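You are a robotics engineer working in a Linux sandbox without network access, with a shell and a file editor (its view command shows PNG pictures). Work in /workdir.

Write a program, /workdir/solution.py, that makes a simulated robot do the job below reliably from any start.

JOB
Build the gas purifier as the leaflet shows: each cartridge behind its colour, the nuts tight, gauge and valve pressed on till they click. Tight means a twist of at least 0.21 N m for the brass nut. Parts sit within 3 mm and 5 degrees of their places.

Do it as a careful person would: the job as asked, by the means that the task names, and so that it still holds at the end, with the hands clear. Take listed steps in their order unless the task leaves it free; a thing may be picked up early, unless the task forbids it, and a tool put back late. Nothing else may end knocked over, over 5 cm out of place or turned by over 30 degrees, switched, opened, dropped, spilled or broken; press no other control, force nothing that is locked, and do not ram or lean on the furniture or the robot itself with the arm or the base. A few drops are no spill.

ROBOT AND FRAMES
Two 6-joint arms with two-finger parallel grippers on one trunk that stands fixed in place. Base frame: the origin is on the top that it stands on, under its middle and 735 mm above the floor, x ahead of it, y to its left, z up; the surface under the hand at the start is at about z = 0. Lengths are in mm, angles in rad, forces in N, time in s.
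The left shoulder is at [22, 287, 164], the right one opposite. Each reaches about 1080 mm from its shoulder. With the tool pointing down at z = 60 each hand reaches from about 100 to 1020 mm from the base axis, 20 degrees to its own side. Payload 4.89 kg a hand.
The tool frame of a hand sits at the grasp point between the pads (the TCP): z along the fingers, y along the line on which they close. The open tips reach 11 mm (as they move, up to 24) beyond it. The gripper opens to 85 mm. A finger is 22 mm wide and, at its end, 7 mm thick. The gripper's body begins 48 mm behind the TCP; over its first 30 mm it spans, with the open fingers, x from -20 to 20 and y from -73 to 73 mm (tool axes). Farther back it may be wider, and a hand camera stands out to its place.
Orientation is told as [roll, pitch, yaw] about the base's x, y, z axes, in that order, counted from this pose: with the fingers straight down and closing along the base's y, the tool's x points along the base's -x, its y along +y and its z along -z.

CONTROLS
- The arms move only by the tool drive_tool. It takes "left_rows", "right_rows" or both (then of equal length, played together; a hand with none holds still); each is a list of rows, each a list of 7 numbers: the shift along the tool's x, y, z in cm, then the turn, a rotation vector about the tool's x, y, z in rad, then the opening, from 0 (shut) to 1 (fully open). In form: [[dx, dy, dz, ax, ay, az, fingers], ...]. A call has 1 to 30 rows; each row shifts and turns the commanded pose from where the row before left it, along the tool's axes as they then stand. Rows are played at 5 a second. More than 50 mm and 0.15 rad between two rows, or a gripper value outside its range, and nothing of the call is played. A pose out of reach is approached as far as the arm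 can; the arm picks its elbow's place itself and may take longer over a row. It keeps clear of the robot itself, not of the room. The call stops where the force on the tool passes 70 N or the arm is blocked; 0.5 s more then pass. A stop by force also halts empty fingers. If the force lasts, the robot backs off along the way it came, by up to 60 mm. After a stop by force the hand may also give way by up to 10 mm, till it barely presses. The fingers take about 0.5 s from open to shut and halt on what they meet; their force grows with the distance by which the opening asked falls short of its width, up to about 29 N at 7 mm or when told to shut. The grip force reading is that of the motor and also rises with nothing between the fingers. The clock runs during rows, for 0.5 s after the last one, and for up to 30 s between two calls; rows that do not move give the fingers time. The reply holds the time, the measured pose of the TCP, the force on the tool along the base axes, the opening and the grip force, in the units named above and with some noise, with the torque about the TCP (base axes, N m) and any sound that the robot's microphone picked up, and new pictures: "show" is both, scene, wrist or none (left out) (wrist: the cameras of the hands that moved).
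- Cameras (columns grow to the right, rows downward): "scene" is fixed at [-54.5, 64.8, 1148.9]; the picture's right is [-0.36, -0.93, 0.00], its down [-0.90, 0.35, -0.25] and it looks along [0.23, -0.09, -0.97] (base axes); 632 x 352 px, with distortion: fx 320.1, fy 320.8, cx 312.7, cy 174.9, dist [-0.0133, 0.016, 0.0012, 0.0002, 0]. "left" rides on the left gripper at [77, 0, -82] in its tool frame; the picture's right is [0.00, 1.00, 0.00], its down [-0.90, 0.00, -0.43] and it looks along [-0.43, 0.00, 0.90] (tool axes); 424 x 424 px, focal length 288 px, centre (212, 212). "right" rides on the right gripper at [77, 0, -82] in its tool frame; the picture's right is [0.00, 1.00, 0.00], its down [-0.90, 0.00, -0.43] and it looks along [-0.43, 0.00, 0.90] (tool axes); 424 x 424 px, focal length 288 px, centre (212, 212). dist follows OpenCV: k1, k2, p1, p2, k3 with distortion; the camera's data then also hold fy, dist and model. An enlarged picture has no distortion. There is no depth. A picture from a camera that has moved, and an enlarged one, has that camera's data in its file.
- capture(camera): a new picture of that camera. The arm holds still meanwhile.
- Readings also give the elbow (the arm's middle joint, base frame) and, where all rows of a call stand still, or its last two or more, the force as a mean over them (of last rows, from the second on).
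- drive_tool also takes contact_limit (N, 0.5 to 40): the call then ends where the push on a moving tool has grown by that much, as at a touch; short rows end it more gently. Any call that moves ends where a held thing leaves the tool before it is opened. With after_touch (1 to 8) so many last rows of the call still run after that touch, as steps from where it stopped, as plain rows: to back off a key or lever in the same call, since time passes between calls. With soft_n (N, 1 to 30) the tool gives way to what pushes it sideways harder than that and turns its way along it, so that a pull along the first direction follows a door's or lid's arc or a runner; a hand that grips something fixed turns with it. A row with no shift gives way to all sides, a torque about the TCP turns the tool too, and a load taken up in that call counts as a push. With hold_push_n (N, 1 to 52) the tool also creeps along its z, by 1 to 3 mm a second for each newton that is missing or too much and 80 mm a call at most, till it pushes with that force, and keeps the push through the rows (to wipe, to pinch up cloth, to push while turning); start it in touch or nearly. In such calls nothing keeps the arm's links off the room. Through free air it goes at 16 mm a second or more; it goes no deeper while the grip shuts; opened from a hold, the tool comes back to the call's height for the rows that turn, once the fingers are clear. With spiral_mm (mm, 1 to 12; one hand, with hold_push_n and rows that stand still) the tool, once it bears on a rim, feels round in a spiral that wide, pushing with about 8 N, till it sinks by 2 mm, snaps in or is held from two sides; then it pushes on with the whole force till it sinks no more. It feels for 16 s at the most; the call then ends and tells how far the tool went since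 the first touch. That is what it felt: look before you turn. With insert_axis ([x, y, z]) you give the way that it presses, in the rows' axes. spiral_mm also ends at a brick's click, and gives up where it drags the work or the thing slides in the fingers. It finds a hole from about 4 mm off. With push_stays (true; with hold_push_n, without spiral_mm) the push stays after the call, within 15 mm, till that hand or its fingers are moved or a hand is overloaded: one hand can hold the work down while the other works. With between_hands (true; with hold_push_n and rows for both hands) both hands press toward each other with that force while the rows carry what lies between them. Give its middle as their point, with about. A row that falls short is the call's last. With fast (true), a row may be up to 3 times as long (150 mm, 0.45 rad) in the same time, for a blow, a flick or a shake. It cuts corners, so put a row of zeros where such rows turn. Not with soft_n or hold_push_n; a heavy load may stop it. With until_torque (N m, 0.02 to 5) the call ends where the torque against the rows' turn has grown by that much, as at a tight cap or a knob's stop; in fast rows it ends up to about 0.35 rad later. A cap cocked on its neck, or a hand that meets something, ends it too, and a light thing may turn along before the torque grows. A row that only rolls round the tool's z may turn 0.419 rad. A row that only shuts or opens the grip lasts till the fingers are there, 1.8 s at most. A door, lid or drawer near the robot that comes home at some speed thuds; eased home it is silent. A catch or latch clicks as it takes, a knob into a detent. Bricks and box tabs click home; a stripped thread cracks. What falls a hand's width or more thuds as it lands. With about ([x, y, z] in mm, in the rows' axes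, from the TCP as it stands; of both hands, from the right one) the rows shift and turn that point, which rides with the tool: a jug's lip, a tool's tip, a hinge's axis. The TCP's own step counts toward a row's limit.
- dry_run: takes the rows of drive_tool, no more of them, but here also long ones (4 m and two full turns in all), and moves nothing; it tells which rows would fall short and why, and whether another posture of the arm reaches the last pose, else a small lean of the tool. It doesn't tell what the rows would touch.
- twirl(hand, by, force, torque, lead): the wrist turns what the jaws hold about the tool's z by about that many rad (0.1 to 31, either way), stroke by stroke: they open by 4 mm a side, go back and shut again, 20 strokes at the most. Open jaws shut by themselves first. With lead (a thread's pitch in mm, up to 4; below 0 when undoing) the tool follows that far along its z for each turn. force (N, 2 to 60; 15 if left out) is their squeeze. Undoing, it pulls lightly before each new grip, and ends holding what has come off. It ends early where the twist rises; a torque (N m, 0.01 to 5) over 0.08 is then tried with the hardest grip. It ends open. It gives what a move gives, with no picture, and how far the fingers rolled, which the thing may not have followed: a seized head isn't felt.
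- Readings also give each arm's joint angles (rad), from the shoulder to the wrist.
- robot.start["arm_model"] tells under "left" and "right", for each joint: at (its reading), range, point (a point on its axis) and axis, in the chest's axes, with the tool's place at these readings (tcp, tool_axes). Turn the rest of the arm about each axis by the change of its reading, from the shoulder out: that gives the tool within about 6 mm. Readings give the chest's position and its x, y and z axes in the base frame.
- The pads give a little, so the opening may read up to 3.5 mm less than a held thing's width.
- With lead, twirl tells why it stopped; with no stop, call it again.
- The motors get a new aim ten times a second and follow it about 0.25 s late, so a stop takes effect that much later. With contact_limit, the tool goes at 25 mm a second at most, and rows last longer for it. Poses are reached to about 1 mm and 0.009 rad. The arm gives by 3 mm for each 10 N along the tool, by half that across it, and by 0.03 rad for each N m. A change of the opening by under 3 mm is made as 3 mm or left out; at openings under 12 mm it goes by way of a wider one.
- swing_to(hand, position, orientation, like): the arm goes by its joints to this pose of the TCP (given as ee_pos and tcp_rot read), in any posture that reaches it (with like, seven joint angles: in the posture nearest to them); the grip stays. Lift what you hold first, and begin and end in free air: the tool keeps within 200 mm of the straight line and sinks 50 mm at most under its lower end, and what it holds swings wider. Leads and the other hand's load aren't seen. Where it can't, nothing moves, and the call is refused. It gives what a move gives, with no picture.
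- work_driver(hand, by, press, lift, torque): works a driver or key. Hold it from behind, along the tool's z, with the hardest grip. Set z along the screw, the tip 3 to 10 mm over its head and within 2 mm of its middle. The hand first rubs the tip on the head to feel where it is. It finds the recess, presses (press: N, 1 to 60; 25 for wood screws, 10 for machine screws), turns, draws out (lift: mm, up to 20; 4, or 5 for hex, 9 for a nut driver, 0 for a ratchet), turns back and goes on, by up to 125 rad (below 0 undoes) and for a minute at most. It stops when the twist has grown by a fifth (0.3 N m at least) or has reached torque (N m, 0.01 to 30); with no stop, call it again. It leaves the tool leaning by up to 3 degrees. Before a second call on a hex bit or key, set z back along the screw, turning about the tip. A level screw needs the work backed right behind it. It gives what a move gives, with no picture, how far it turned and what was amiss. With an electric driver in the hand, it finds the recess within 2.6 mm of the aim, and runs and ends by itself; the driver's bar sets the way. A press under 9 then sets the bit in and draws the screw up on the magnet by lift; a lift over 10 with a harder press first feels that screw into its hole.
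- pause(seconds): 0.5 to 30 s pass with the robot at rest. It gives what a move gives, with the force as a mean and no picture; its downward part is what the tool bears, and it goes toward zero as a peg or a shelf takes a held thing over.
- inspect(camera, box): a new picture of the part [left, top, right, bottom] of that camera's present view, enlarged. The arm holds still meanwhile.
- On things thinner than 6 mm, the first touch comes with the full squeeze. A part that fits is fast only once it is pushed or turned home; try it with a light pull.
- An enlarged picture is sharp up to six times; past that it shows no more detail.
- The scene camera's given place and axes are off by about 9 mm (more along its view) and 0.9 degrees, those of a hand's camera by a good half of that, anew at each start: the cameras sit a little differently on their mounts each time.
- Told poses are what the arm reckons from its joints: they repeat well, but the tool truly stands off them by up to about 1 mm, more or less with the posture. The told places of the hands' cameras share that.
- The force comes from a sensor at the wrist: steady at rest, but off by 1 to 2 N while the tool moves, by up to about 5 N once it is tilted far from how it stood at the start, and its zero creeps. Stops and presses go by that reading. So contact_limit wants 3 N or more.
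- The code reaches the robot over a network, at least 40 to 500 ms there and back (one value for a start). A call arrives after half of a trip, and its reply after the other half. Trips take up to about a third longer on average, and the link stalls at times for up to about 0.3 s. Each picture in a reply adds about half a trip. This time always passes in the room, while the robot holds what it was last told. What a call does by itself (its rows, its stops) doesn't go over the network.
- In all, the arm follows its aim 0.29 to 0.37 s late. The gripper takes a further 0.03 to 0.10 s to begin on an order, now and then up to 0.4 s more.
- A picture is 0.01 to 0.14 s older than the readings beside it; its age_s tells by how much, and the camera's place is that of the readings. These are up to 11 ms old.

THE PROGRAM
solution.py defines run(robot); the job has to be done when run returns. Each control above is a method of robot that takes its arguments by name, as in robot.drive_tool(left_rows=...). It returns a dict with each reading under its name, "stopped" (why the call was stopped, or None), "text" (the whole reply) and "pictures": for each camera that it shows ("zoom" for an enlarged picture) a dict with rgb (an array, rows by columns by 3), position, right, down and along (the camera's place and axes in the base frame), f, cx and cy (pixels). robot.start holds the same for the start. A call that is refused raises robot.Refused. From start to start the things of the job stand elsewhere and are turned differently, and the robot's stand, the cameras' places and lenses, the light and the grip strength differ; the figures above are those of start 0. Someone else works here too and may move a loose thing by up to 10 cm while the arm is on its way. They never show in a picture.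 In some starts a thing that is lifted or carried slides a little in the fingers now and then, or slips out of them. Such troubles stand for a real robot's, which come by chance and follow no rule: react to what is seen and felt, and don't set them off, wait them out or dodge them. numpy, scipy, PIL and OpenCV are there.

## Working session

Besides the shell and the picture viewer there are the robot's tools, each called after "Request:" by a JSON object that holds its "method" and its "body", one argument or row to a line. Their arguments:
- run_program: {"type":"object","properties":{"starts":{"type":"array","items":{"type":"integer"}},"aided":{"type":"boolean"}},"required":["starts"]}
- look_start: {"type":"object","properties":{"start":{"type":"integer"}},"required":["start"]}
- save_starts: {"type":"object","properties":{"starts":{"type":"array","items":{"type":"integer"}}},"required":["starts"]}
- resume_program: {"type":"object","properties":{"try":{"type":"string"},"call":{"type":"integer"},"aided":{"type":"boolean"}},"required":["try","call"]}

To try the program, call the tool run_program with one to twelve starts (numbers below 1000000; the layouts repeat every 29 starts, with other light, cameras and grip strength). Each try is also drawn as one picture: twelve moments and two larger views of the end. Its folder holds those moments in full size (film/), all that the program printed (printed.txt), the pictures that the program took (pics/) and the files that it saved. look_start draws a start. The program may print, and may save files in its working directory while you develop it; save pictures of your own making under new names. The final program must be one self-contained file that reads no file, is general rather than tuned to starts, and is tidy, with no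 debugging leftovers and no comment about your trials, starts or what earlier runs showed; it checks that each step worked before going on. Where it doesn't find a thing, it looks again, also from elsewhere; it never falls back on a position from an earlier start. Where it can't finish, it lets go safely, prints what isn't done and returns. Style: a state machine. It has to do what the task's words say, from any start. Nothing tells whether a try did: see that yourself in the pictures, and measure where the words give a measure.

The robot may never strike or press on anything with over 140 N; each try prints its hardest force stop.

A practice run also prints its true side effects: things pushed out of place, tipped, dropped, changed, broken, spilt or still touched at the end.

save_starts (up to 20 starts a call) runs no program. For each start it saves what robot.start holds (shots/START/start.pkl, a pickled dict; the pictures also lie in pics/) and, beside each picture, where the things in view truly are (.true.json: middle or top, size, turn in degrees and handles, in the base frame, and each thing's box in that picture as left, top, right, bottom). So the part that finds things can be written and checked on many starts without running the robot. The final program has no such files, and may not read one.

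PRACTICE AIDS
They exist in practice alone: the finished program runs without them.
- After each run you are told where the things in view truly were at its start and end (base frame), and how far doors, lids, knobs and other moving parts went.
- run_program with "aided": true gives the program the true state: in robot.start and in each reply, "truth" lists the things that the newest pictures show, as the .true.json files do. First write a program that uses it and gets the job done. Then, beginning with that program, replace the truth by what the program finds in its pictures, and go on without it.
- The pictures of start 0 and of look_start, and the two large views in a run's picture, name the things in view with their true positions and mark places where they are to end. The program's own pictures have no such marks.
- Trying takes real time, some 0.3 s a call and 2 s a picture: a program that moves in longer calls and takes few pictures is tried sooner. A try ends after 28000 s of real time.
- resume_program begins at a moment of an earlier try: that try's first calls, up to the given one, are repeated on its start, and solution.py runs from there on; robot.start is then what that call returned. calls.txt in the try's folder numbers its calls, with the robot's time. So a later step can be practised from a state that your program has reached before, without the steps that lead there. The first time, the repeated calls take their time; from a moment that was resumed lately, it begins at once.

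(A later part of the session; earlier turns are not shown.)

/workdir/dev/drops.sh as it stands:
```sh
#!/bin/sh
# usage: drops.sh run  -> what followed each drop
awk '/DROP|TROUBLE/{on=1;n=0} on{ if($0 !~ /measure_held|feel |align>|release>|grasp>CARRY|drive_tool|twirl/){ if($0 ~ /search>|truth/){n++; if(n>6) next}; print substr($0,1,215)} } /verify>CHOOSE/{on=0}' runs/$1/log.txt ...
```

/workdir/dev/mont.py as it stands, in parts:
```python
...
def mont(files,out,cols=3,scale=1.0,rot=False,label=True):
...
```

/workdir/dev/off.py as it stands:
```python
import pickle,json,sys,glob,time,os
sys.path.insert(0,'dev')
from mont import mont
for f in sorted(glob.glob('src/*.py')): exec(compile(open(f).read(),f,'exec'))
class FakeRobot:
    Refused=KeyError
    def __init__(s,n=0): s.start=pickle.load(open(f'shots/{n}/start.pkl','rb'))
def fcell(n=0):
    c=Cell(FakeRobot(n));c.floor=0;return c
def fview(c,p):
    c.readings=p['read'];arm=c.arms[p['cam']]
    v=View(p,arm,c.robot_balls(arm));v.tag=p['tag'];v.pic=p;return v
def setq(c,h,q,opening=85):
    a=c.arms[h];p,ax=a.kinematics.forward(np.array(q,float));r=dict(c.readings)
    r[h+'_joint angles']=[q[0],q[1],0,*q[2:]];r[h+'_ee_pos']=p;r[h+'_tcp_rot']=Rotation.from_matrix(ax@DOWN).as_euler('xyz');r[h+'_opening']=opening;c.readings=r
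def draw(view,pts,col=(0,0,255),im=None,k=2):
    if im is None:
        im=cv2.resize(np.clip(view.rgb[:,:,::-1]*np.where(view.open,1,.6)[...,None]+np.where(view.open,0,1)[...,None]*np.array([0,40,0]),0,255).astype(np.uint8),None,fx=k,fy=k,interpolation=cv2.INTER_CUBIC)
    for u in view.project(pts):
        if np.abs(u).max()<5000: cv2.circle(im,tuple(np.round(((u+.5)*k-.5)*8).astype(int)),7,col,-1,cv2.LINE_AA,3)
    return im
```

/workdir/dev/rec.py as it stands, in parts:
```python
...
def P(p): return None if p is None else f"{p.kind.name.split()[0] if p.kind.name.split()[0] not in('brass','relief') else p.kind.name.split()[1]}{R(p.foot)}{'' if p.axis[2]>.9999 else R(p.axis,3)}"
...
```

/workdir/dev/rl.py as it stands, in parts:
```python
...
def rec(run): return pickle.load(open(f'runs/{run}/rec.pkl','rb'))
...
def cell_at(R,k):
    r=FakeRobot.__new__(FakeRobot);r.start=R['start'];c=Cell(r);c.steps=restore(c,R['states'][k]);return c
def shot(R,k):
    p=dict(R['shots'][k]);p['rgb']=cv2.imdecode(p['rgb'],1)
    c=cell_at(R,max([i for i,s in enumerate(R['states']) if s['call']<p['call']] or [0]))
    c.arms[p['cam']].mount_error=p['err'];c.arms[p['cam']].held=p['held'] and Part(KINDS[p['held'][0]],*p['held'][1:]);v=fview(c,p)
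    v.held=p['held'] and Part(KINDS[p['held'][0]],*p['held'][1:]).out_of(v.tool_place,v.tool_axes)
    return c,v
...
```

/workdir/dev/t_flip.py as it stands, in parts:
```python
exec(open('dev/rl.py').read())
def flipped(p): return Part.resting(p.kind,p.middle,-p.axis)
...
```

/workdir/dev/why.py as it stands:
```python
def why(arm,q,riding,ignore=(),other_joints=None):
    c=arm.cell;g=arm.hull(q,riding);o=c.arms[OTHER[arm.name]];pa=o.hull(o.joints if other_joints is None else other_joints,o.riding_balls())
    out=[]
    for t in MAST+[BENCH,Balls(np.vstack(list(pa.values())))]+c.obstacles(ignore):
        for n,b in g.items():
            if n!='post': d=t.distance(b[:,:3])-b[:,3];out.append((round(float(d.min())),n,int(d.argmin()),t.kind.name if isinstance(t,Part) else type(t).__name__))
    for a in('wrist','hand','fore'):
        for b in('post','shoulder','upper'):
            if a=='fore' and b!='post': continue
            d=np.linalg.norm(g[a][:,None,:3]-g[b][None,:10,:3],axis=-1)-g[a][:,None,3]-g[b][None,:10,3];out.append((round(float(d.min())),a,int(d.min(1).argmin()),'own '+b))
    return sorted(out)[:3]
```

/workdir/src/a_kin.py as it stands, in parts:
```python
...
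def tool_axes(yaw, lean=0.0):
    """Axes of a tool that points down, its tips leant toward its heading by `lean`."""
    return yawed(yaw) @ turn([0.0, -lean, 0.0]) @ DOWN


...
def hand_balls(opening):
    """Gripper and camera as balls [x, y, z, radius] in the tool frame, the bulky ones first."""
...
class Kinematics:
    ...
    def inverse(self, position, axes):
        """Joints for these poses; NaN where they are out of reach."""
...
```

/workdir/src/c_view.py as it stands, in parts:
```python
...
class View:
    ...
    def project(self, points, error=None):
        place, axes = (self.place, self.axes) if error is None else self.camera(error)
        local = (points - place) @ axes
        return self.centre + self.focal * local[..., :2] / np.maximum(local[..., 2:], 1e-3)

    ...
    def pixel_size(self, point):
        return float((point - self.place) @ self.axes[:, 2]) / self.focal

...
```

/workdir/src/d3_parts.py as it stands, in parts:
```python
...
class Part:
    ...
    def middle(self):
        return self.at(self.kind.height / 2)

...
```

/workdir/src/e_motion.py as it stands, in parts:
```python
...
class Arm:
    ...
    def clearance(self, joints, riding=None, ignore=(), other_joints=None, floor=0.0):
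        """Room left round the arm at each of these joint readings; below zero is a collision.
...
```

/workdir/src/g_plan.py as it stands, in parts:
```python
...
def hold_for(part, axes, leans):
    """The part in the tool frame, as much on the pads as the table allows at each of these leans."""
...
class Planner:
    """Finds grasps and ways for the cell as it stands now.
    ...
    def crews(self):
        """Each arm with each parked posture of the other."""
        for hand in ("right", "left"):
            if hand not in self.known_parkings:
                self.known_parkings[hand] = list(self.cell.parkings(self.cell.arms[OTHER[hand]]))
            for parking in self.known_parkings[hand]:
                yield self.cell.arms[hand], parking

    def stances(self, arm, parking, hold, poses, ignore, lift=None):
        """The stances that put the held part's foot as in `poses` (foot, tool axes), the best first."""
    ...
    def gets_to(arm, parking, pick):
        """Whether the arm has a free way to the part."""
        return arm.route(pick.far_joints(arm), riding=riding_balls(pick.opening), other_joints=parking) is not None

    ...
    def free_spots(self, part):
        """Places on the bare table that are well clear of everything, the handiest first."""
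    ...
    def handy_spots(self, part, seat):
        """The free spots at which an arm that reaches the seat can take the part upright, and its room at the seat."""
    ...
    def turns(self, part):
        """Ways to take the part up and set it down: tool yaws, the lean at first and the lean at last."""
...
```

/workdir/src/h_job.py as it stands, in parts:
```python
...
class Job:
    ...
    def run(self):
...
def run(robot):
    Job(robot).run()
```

```bash
cd /workdir && for s in 27 9; do echo "=== $s"; dev/drops.sh 031_start$s | grep -v "measure_resting\|choose>SEARCH\|carry>ALIGN\|approach>GRASP"; done
```

```text
=== 27
87 t219 carry TROUBLE the carbon cartridge slipped out of the fingers
88 t220 s37 recover>CHOOSE cpu0 
90 t223 s37 search>CHOOSE cpu1 target [162.0, 45.0, 25.0] last carbon[119.6, 105.2, 15.0][-0.383, 0.924, 0.0] missing []
      truth [('cartridge', [101.0, 146.0, 15.0], 90)]
94 t228 s39 choose>APPROACH cpu0 #3 oxygen[346.5, 282.0, 0.0] right park 0.25 pick z[0.0, 0.0, -1.0] r40/26 -> (0.0, 0.0)
   DROP cartridge 4 [346.8, 40.2, 268.3]
108 t248 carry TROUBLE the oxygen cartridge slipped out of the fingers
110 t251 s42 recover>CHOOSE cpu0 
111 t253 s42 search>CHOOSE cpu1 target [346.0, 40.0, 25.0] last oxygen[373.4, 177.2, 15.0][0.383, 0.924, 0.0] missing []
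      truth [('cartridge', [388.0, 211.0, 15.0], 90)]
115 t258 s44 choose>APPROACH cpu0 #5 drying[229.5, 233.5, 0.0] right park 0.25 pick z[0.0, 0.0, -1.0] r35/26 -> (0.0, 80.0)
133 t284 s48 lower>RELEASE cpu0 drying[304.7, 11.0, 38.0] F[0.0, 0.0, 1.4]
138 t297 s49 verify>CHOOSE cpu0 
157 t324 set_down TROUBLE the carbon cartridge slipped out of the fingers
158 t326 s54 recover>CHOOSE cpu0 
160 t329 s54 search>CHOOSE cpu1 target [122.0, 133.0, 25.0] last carbon[57.3, 72.3, 15.0][0.707, 0.707, 0.0] missing []
      truth [('cartridge', [86.0, 103.0, 15.0], 90)]
164 t336 s56 choose>APPROACH cpu1 #8 carbon[57.3, 72.3, 15.0][0.707, 0.707, 0.0] right park 0.55 pick z[-0.6, -0.6, -0.52] r26/25 -> carbon[100.0, 120.0, 0.0]
178 t358 s59 carry>SET_DOWN cpu1 carbon[32.8, 0.0, 72.9][-0.515, 0.0, -0.857] open 30.0
181 t366 s60 set_down>CHOOSE cpu0 
185 t376 s60 choose>APPROACH cpu0 #9 carbon[100.0, 120.2, 0.0] right park 0.55 pick z[0.0, 0.0, -1.0] r29/37 -> (0.0, -80.0)
200 t399 s64 lower>RELEASE cpu1 carbon[304.2, -150.2, 38.0] F[-0.7, -0.2, 1.3]
205 t412 s65 verify>CHOOSE cpu0 
   DROP nut 2 [99.3, -121.6, 110.6]
462 t981 carry TROUBLE the brass nut slipped out of the fingers
464 t985 s124 recover>CHOOSE cpu0 
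466 t987 s124 search>CHOOSE cpu1 target [99.0, -122.0, 25.0] last nut[174.3, -184.0, 14.0][-1.0, 0.0, 0.0] missing []
      truth [('nut', [166.0, -184.0, 14.0], 90)]
470 t993 s126 choose>APPROACH cpu2 #22 nut[174.3, -184.0, 14.0][-1.0, 0.0, 0.0] right park 0.55 pick z[0.0, 0.0, -1.0] r15/28 -> nut[92.6, -124.2, 14.0][0.866, 0.5, 0.0]
483 t1019 s129 carry>SET_DOWN cpu1 nut[11.0, 0.0, 22.7][-1.0, 0.0, -0.002] open 27.6
486 t1028 s130 set_down>CHOOSE cpu0 
490 t1037 s130 choose>APPROACH cpu3 #23 nut[92.9, -123.4, 14.0][0.866, 0.5, 0.0] right park 0.55 pick z[-0.34, -0.19, -0.92] r20/20 -> nut[140.0, -160.0, 0.0]
502 t1063 s133 carry>SET_DOWN cpu0 nut[-14.3, 0.0, 24.3][0.922, 0.0, -0.387] open 27.6
504 t1068 s134 set_down>CHOOSE cpu0 
508 t1077 s134 choose>APPROACH cpu0 #24 nut[140.2, -159.0, -0.0] right park 0.55 pick z[0.0, 0.0, -1.0] r40/30 -> (0.0, 0.0)
528 t1107 s138 lower>THREAD cpu0 nut[304.3, -69.3, 151.2] F[0.2, -0.5, 0.6]
530 t1109 s139 thread>TIGHTEN cpu0 nut[304.0, -70.4, 150.3][-0.001, 0.027, 1.0] F[-1.1, -0.2, -3.9]
537 t1121 s139 tighten>RELEASE cpu0 
547 t1293 s139 verify>CHOOSE cpu0 
554 t1304 grasp TROUBLE the brass nut slipped out of the fingers
560 t1313 s143 recover>CHOOSE cpu0 
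562 t1316 s143 search>CHOOSE cpu1 target [205.0, -320.0, 25.0] last nut[253.4, -355.3, 0.0] missing []
      truth [('nut', [253.0, -355.0, 9.0], 180)]
566 t1322 s145 choose>APPROACH cpu1 #27 nut[253.4, -355.3, 0.0] right park 0.55 pick z[-0.24, -0.06, -0.97] r40/40 -> nut[320.0, -320.0, 0.0]
580 t1347 s148 carry>SET_DOWN cpu1 nut[-9.0, 0.0, 28.3][0.249, 0.0, -0.968] open 27.6
582 t1349 s149 set_down>CHOOSE cpu0 
586 t1358 s149 choose>APPROACH cpu0 #28 nut[320.8, -320.4, 0.0] right park 0.55 pick z[0.0, 0.0, -1.0] r40/25 -> (0.0, -80.0)
586 t1358 s149 approach>CHOOSE cpu1 nut[322.2, -320.1, 17.0][0.0, 0.0, -1.0] lost [] last nut[322.2, -320.1, 17.0][0.0, 0.0, -1.0]
589 t1361 s150 choose>APPROACH cpu1 #29 nut[322.2, -320.1, 17.0][0.0, 0.0, -1.0] right park 0.55 pick z[0.0, 0.85, -0.52] r20/40 -> nut[320.0, -328.5, 14.0][0.0, 1.0, -0.0]
603 t1385 s153 carry>SET_DOWN cpu1 nut[0.9, 0.0, 17.0][-0.856, 0.0, 0.517] open 27.6
605 t1392 s154 set_down>CHOOSE cpu0 
609 t1401 s154 choose>APPROACH cpu2 #30 nut[319.9, -329.1, 14.0][0.0, 1.0, -0.0] right park 0.55 pick z[0.0, 0.0, -1.0] r40/40 -> nut[311.5, -320.0, 14.0][1.0, 0.0, -0.0]
621 t1419 s157 carry>SET_DOWN cpu1 nut[11.4, 0.0, 23.5][-1.0, 0.0, -0.007] open 27.6
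623 t1424 s158 set_down>CHOOSE cpu0 
627 t1433 s158 choose>APPROACH cpu1 #31 nut[311.4, -320.0, 14.0][1.0, 0.0, -0.0] right park 0.55 pick z[-0.76, -0.0, -0.64] r14/23 -> nut[320.0, -320.0, 0.0]
638 t1451 s161 carry>SET_DOWN cpu0 nut[8.1, 0.0, 30.2][-0.646, 0.0, -0.764] open 27.6
640 t1458 s162 set_down>CHOOSE cpu0 
644 t1467 s162 choose>APPROACH cpu0 #32 nut[320.4, -319.3, 0.0] right park 0.55 pick z[0.0, 0.0, -1.0] r40/36 -> (0.0, -80.0)
658 t1489 s166 lower>THREAD cpu1 nut[303.8, -149.6, 151.4] F[-0.3, -0.3, 0.9]
660 t1491 s167 thread>TIGHTEN cpu0 nut[303.8, -150.0, 149.0] F[-0.2, -0.4, -2.9]
668 t1505 s167 tighten>RELEASE cpu0 
680 t1691 s167 verify>CHOOSE cpu0 
   DROP gauge 1 [422.8, -267.6, 234.1]
696 t1714 carry TROUBLE the gauge slipped out of the fingers
698 t1717 s171 recover>CHOOSE cpu0 
700 t1720 s171 search>CHOOSE cpu0 target [423.0, -267.0, 25.0] last valve[394.5, -388.7, 11.5][0.995, 0.0, 0.1] missing ['gauge']
      truth [('gauge', [649.0, -304.0, 18.0], 180), ('valve', [413.0, -389.0, 14.0], 84)]
702 t1721 s172 search>CHOOSE cpu1 target [423.0, -267.0, 25.0] last valve[394.5, -388.7, 11.5][0.995, 0.0, 0.1] missing ['gauge']
      truth [('gauge', [649.0, -304.0, 18.0], 180), ('valve', [413.0, -389.0, 14.0], 84)]
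704 t1725 s173 search>CHOOSE cpu0 target [480.0, -184.0, 25.0] last valve[394.5, -388.7, 11.5][0.995, 0.0, 0.1] missing ['gauge']
      truth [('gauge', [649.0, -304.0, 18.0], 180), ('valve', [413.0, -389.0, 14.0], 84)]
735 t1834 s187 choose>APPROACH cpu2 #50 valve[394.5, -388.7, 11.5][0.995, 0.0, 0.1] right park 0.55 pick z[-0.39, 0.0, -0.92] r25/40 -> valve[400.0, -400.0, 0.0]
   DROP valve 9 [374.3, -395.6, 154.0]
747 t1860 carry TROUBLE the relief valve slipped out of the fingers
749 t1865 s190 recover>CHOOSE cpu0 
751 t1868 s190 choose>WITHDRAW cpu0 
751 t1868 s190 withdraw>DONE cpu0 
rss 290 cpu 202
=== 9
   DROP cartridge 1 [343.2, 167.2, 240.3]
109 t244 carry TROUBLE the oxygen cartridge slipped out of the fingers
111 t247 s43 recover>CHOOSE cpu0 
112 t248 s43 search>CHOOSE cpu1 target [344.0, 167.0, 25.0] last oxygen[306.0, 270.0, 15.0][0.0, 1.0, 0.0] missing []
      truth [('cartridge', [305.0, 315.0, 15.0], 90)]
116 t252 s45 choose>APPROACH cpu0 #4 drying[192.0, 34.5, 0.0] right park 0.47 pick z[0.0, 0.0, -1.0] r31/26 -> (0.0, 80.0)
133 t273 s49 lower>RELEASE cpu1 drying[305.0, -39.4, 38.1] F[0.4, 0.2, 1.0]
138 t286 s50 verify>CHOOSE cpu0 
   DROP sleeve 7 [306.0, -40.1, 268.5]
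221 t442 carry TROUBLE the sleeve slipped out of the fingers
223 t446 s69 recover>RELEASE cpu0 
225 t448 s69 verify>CHOOSE cpu1 
```

```bash
cd /workdir && cat > dev/crop.py <<'EOF'
exec(open('dev/rl.py').read())
def crop(run,k,pt=None,half=45,size=300,R=None):
    c,v=shot(R or rec(run),k);im=np.ascontiguousarray(v.rgb[:,:,::-1])
    if pt is not None:
        x,y=v.project(np.array(pt,float));h=half/v.pixel_size(np.array(pt,float));im=cv2.getRectSubPix(im,(int(2*h),int(2*h)),(float(x),float(y)))
    im=cv2.resize(im,(size,size),interpolation=cv2.INTER_CUBIC);cv2.putText(im,f'{run[4:]} s{k}',(3,13),0,.45,(0,0,255),1);return im
EOF
cat > /tmp/q.py <<'EOF'
exec(open('dev/crop.py').read())
ims=[crop('031_start4',k,(479,48,17),70) for k in(147,148,149,150)]+[crop('031_start27',k,(649,-304,18),70) for k in(171,172,173,175)]
ims+=[crop('031_start20',k,(179,12,11),70) for k in(102,103,104)]+[crop('031_start20',83)]
ims+=[crop('031_start1',k) for k in(111,113,119,120)]
mont(ims,'v/a.png',4)
EOF
python3 /tmp/q.py; sed -n '/^416 t/,/^449 t/p' runs/031_start1/log.txt | cut -c1-200
```

```text
416 t1005 carry TROUBLE the brass nut slipped out of the fingers
418 t1009 s111 recover>RELEASE cpu0 
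418 t1009 s111 release>VERIFY cpu0 
       s111 measure_seated None sh0.00 err [0.2, -79.8, -0.4] tilt 0 | 
       s112 measure_seated None sh0.00 err [0.2, -79.8, -0.4] tilt 0 | 
       s113 measure_seated None sh0.00 err [0.2, -79.8, -0.4] tilt 0 | 
420 t1011 s111 verify>CHOOSE cpu1 
425 t1020 s114 choose>SEARCH cpu0 
425 t1020 s114 search>CHOOSE cpu0 target [304.0, -50.0, 25.0] last valve[460.0, -238.5, 11.5][-0.0, -0.995, 0.1] missing ['brass nut']
      truth [('nut', [198.0, -162.0, 12.0], 47), ('valve', [461.0, -259.0, 14.0], 84)]
426 t1025 s114 choose>SEARCH cpu0 
426 t1025 s114 search>CHOOSE cpu0 target [304.0, -50.0, 25.0] last valve[460.0, -238.5, 11.5][-0.0, -0.995, 0.1] missing ['brass nut']
      truth [('nut', [198.0, -162.0, 12.0], 47), ('valve', [461.0, -259.0, 14.0], 84)]
426 t1025 s114 choose>SEARCH cpu0 
426 t1025 s114 search>CHOOSE cpu1 target [288.0, -152.0, 25.0] last nut[196.7, -160.7, 0.0] missing []
      truth [('nut', [198.0, -162.0, 12.0], 47)]
430 t1032 s116 choose>APPROACH cpu0 #18 nut[196.7, -160.7, 0.0] right park 0.21 pick z[0.0, 0.0, -1.0] r40/30 -> (0.0, -80.0)
       s116 measure_resting d[0.4, 1.5, 0.0] ax[0.0, 0.0, 0.0] sh0.17 err [-1.3, 1.3, -3.5] tilt 47 | err [-0.9, 2.8, -3.5] tilt 47
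       s117 measure_resting d[1.2, 0.7, 0.0] ax[0.0, 0.0, 0.0] sh0.15 err [-0.9, 2.8, -3.5] tilt 47 | err [0.3, 3.5, -3.5] tilt 47
430 t1032 s116 approach>GRASP cpu2 nut[198.3, -158.5, 0.0]
435 t1042 s118 grasp>CARRY cpu0 nut[0.4, 0.0, 27.6][-0.002, -0.0, -1.0] open 26.5
       s119 measure_held d[0.0, 0.0, -0.0] ax[0.004, 0.004, -0.0] sh1.0 err [-0.1, 1.8, -3.9] tilt 48 | err [-0.1, 1.8, -3.9] tilt 48
441 t1050 s119 carry>ALIGN cpu1 nut[0.5, 0.0, 27.6][-0.007, 0.0, -1.0] open 26.5
443 t1052 s120 align>LOWER cpu0 
       feel True nut[304.6, -49.6, 152.9] [-0.8, 1.1, 0.1]
       s120 measure_held d[-0.0, -0.0, 0.2] ax[0.002, 0.002, 0.0] sh1.0 err [0.5, 2.4, -4.6] tilt 50 | err [0.5, 2.4, -4.4] tilt 50
444 t1054 s120 lower>THREAD cpu0 nut[304.5, -49.6, 153.1] F[-0.8, 1.1, 0.1]
446 t1056 thread TROUBLE the brass nut slipped out of the fingers
447 t1059 s121 recover>RELEASE cpu0 
     448 drive_tool 1060.4  ['heard: thud']
447 t1059 s121 release>VERIFY cpu0 
       s121 measure_seated None sh0.00 err [0.2, -79.8, -0.4] tilt 0 | 
     451 drive_tool 1065.1  ['heard: thud, thud']
       s122 measure_seated None sh0.00 err [0.2, -79.8, -0.4] tilt 0 | 
       s123 measure_seated None sh0.07 err [0.2, -79.8, -0.4] tilt 0 | 
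449 t1062 s121 verify>CHOOSE cpu1 
```

View /workdir/v/a.png

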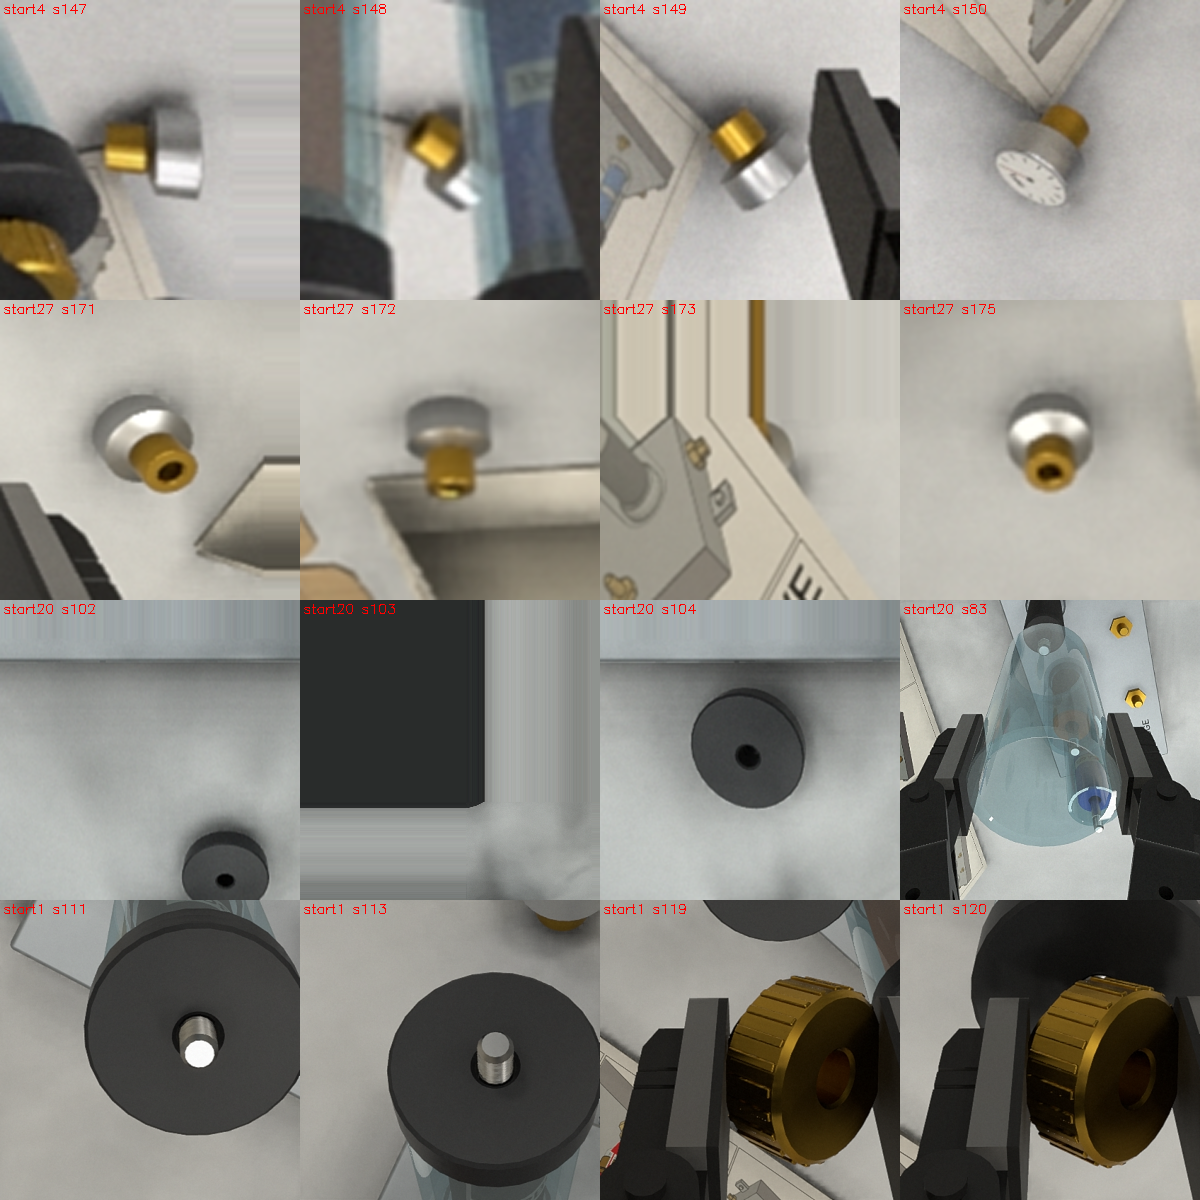

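```bash
cd /workdir && cat > dev/whymove.py <<'EOF'
exec(open('dev/rl.py').read());exec(open('dev/why.py').read())
R=rec(sys.argv[1]);c=cell_at(R,int(sys.argv[2]));sh=R['states'][int(sys.argv[2])]['shunned']
seats=next(filter(None,([s for s in st if not s.done] for st in c.steps)))
for part in [p for p in c.loose if any(p.kind is s.kind for s in seats)]:
    seat=next(s for s in seats if s.kind is part.kind);P=Planner(c,sh,True)
    spots,room=P.handy_spots(part,seat);print(part.kind.name,part.middle.round(),part.axis.round(2),'handy',len(spots),room,'free',len(P.free_spots(part)),[(a.name,round(p[0],2)) for a,p in P.crews()])
    for yaws,lean,last in P.turns(part):
        hold=hold_for(part,tool_axes(yaws[0],lean),[lean,last])
        if not hold: print(lean,last,'no hold');continue
        for y in yaws[:: max(1,len(yaws)//4)]:
            ax=tool_axes(y,lean)
            if not np.allclose(ax@hold.axis,part.axis,atol=.05): continue
            out=[]
            for arm,pk in P.crews():
                p=part.foot-ax@hold.foot;q=arm.kinematics.inverse(p,ax)
                if not np.isnan(q).any():
                    rid=hand_balls(2*part.kind.radius+11);out.append((round(arm.clearance(q,rid,[part],pk,None)[0]),arm.name,round(pk[0],2),why(arm,q,rid,[part],pk)[:2],[(round(s.room),P.gets_to(arm,pk,s)) for s in P.stances(arm,pk,hold,[(part.foot,ax)],[part])]))
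            print(round(y,2),round(lean,2),round(last,2),max(out,default=None))
EOF
python3 dev/whymove.py 031_start21 -1;python3 dev/whymove.py 031_start20 -1
```

```text
sleeve [171. 396.  24.] [0.38 0.92 0.  ] handy 9 26.848205895177927 free 14 [('right', np.float64(0.28)), ('right', np.float64(0.55)), ('right', np.float64(0.0)), ('right', np.float64(-0.55)), ('right', np.float64(-0.3)), ('right', np.float64(-1.1)), ('right', np.float64(-1.6)), ('left', np.float64(0.86)), ('left', np.float64(0.55)), ('left', np.float64(0.0)), ('left', np.float64(-0.55)), ('left', np.float64(0.3)), ('left', np.float64(-0.3)), ('left', np.float64(-1.1)), ('left', np.float64(-1.6)), ('left', np.float64(1.1))]
1.18 -1.02 0.55 (-84, 'left', np.float64(1.1), [(-17, 'hand', 2, 'own shoulder'), (-12, 'hand', 2, 'own upper')], [])
4.32 0.55 -1.02 None
1.18 -1.17 0.4 (-78, 'left', np.float64(1.1), [(2, 'hand', 2, 'own shoulder'), (6, 'hand', 26, 'own post')], [])
4.32 0.4 -1.17 (-181, 'left', np.float64(1.1), [(-35, 'hand', 0, 'own shoulder'), (-32, 'hand', 0, 'own upper')], [])
1.18 -0.87 0.7 (-183, 'left', np.float64(1.1), [(-37, 'hand', 2, 'own shoulder'), (-31, 'hand', 2, 'own upper')], [])
4.32 0.7 -0.87 None
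1.18 0.0 0.0 (-26, 'right', np.float64(0.55), [(-26, 'upper', 13, 'Bar'), (-5, 'hand', 11, 'Balls')], [])
1.18 -0.4 -0.4 (-512, 'left', np.float64(1.1), [(-102, 'hand', 2, 'own shoulder'), (-81, 'hand', 2, 'own upper')], [])
1.18 0.4 0.4 (-26, 'right', np.float64(0.55), [(-26, 'hand', 11, 'Balls'), (-11, 'upper', 13, 'Bar')], [])
lid [186.   5.  25.] [-0.38  0.92  0.  ] handy 10 31.905589389395338 free 13 [('right', np.float64(0.55)), ('right', np.float64(0.0)), ('right', np.float64(-0.55)), ('right', np.float64(0.3)), ('right', np.float64(-0.3)), ('right', np.float64(-1.1)), ('right', np.float64(-1.6)), ('left', np.float64(0.91)), ('left', np.float64(0.55)), ('left', np.float64(0.0)), ('left', np.float64(-0.55)), ('left', np.float64(0.3)), ('left', np.float64(-0.3)), ('left', np.float64(-1.1)), ('left', np.float64(-1.6)), ('left', np.float64(1.1))]
1.96 -1.02 0.55 (-6, 'right', np.float64(0.55), [(-6, 'hand', 19, 'Box'), (0, 'wrist', 9, 'Balls')], [])
5.11 0.55 -1.02 (-6, 'right', np.float64(0.55), [(-6, 'hand', 26, 'Box'), (14, 'hand', 7, 'Box')], [])
1.96 -1.17 0.4 (-6, 'right', np.float64(-1.1), [(-6, 'hand', 19, 'Box'), (8, 'upper', 13, 'Bar')], [])
5.11 0.4 -1.17 (-5, 'right', np.float64(0.55), [(-5, 'hand', 26, 'Box'), (18, 'hand', 7, 'Box')], [])
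1.96 -0.87 0.7 (-6, 'right', np.float64(0.55), [(-6, 'hand', 19, 'Box'), (11, 'hand', 5, 'Post')], [])
5.11 0.7 -0.87 (-6, 'right', np.float64(0.55), [(-6, 'hand', 26, 'Box'), (13, 'hand', 9, 'Post')], [])
1.96 0.0 0.0 (-5, 'right', np.float64(0.55), [(-5, 'hand', 19, 'Box'), (21, 'hand', 23, 'Post')], [])
1.96 -0.4 -0.4 (-5, 'right', np.float64(0.55), [(-5, 'hand', 19, 'Box'), (19, 'hand', 11, 'Box')], [])
1.96 0.4 0.4 (-7, 'right', np.float64(0.55), [(-7, 'hand', 19, 'Box'), (9, 'hand', 25, 'Post')], [])
```

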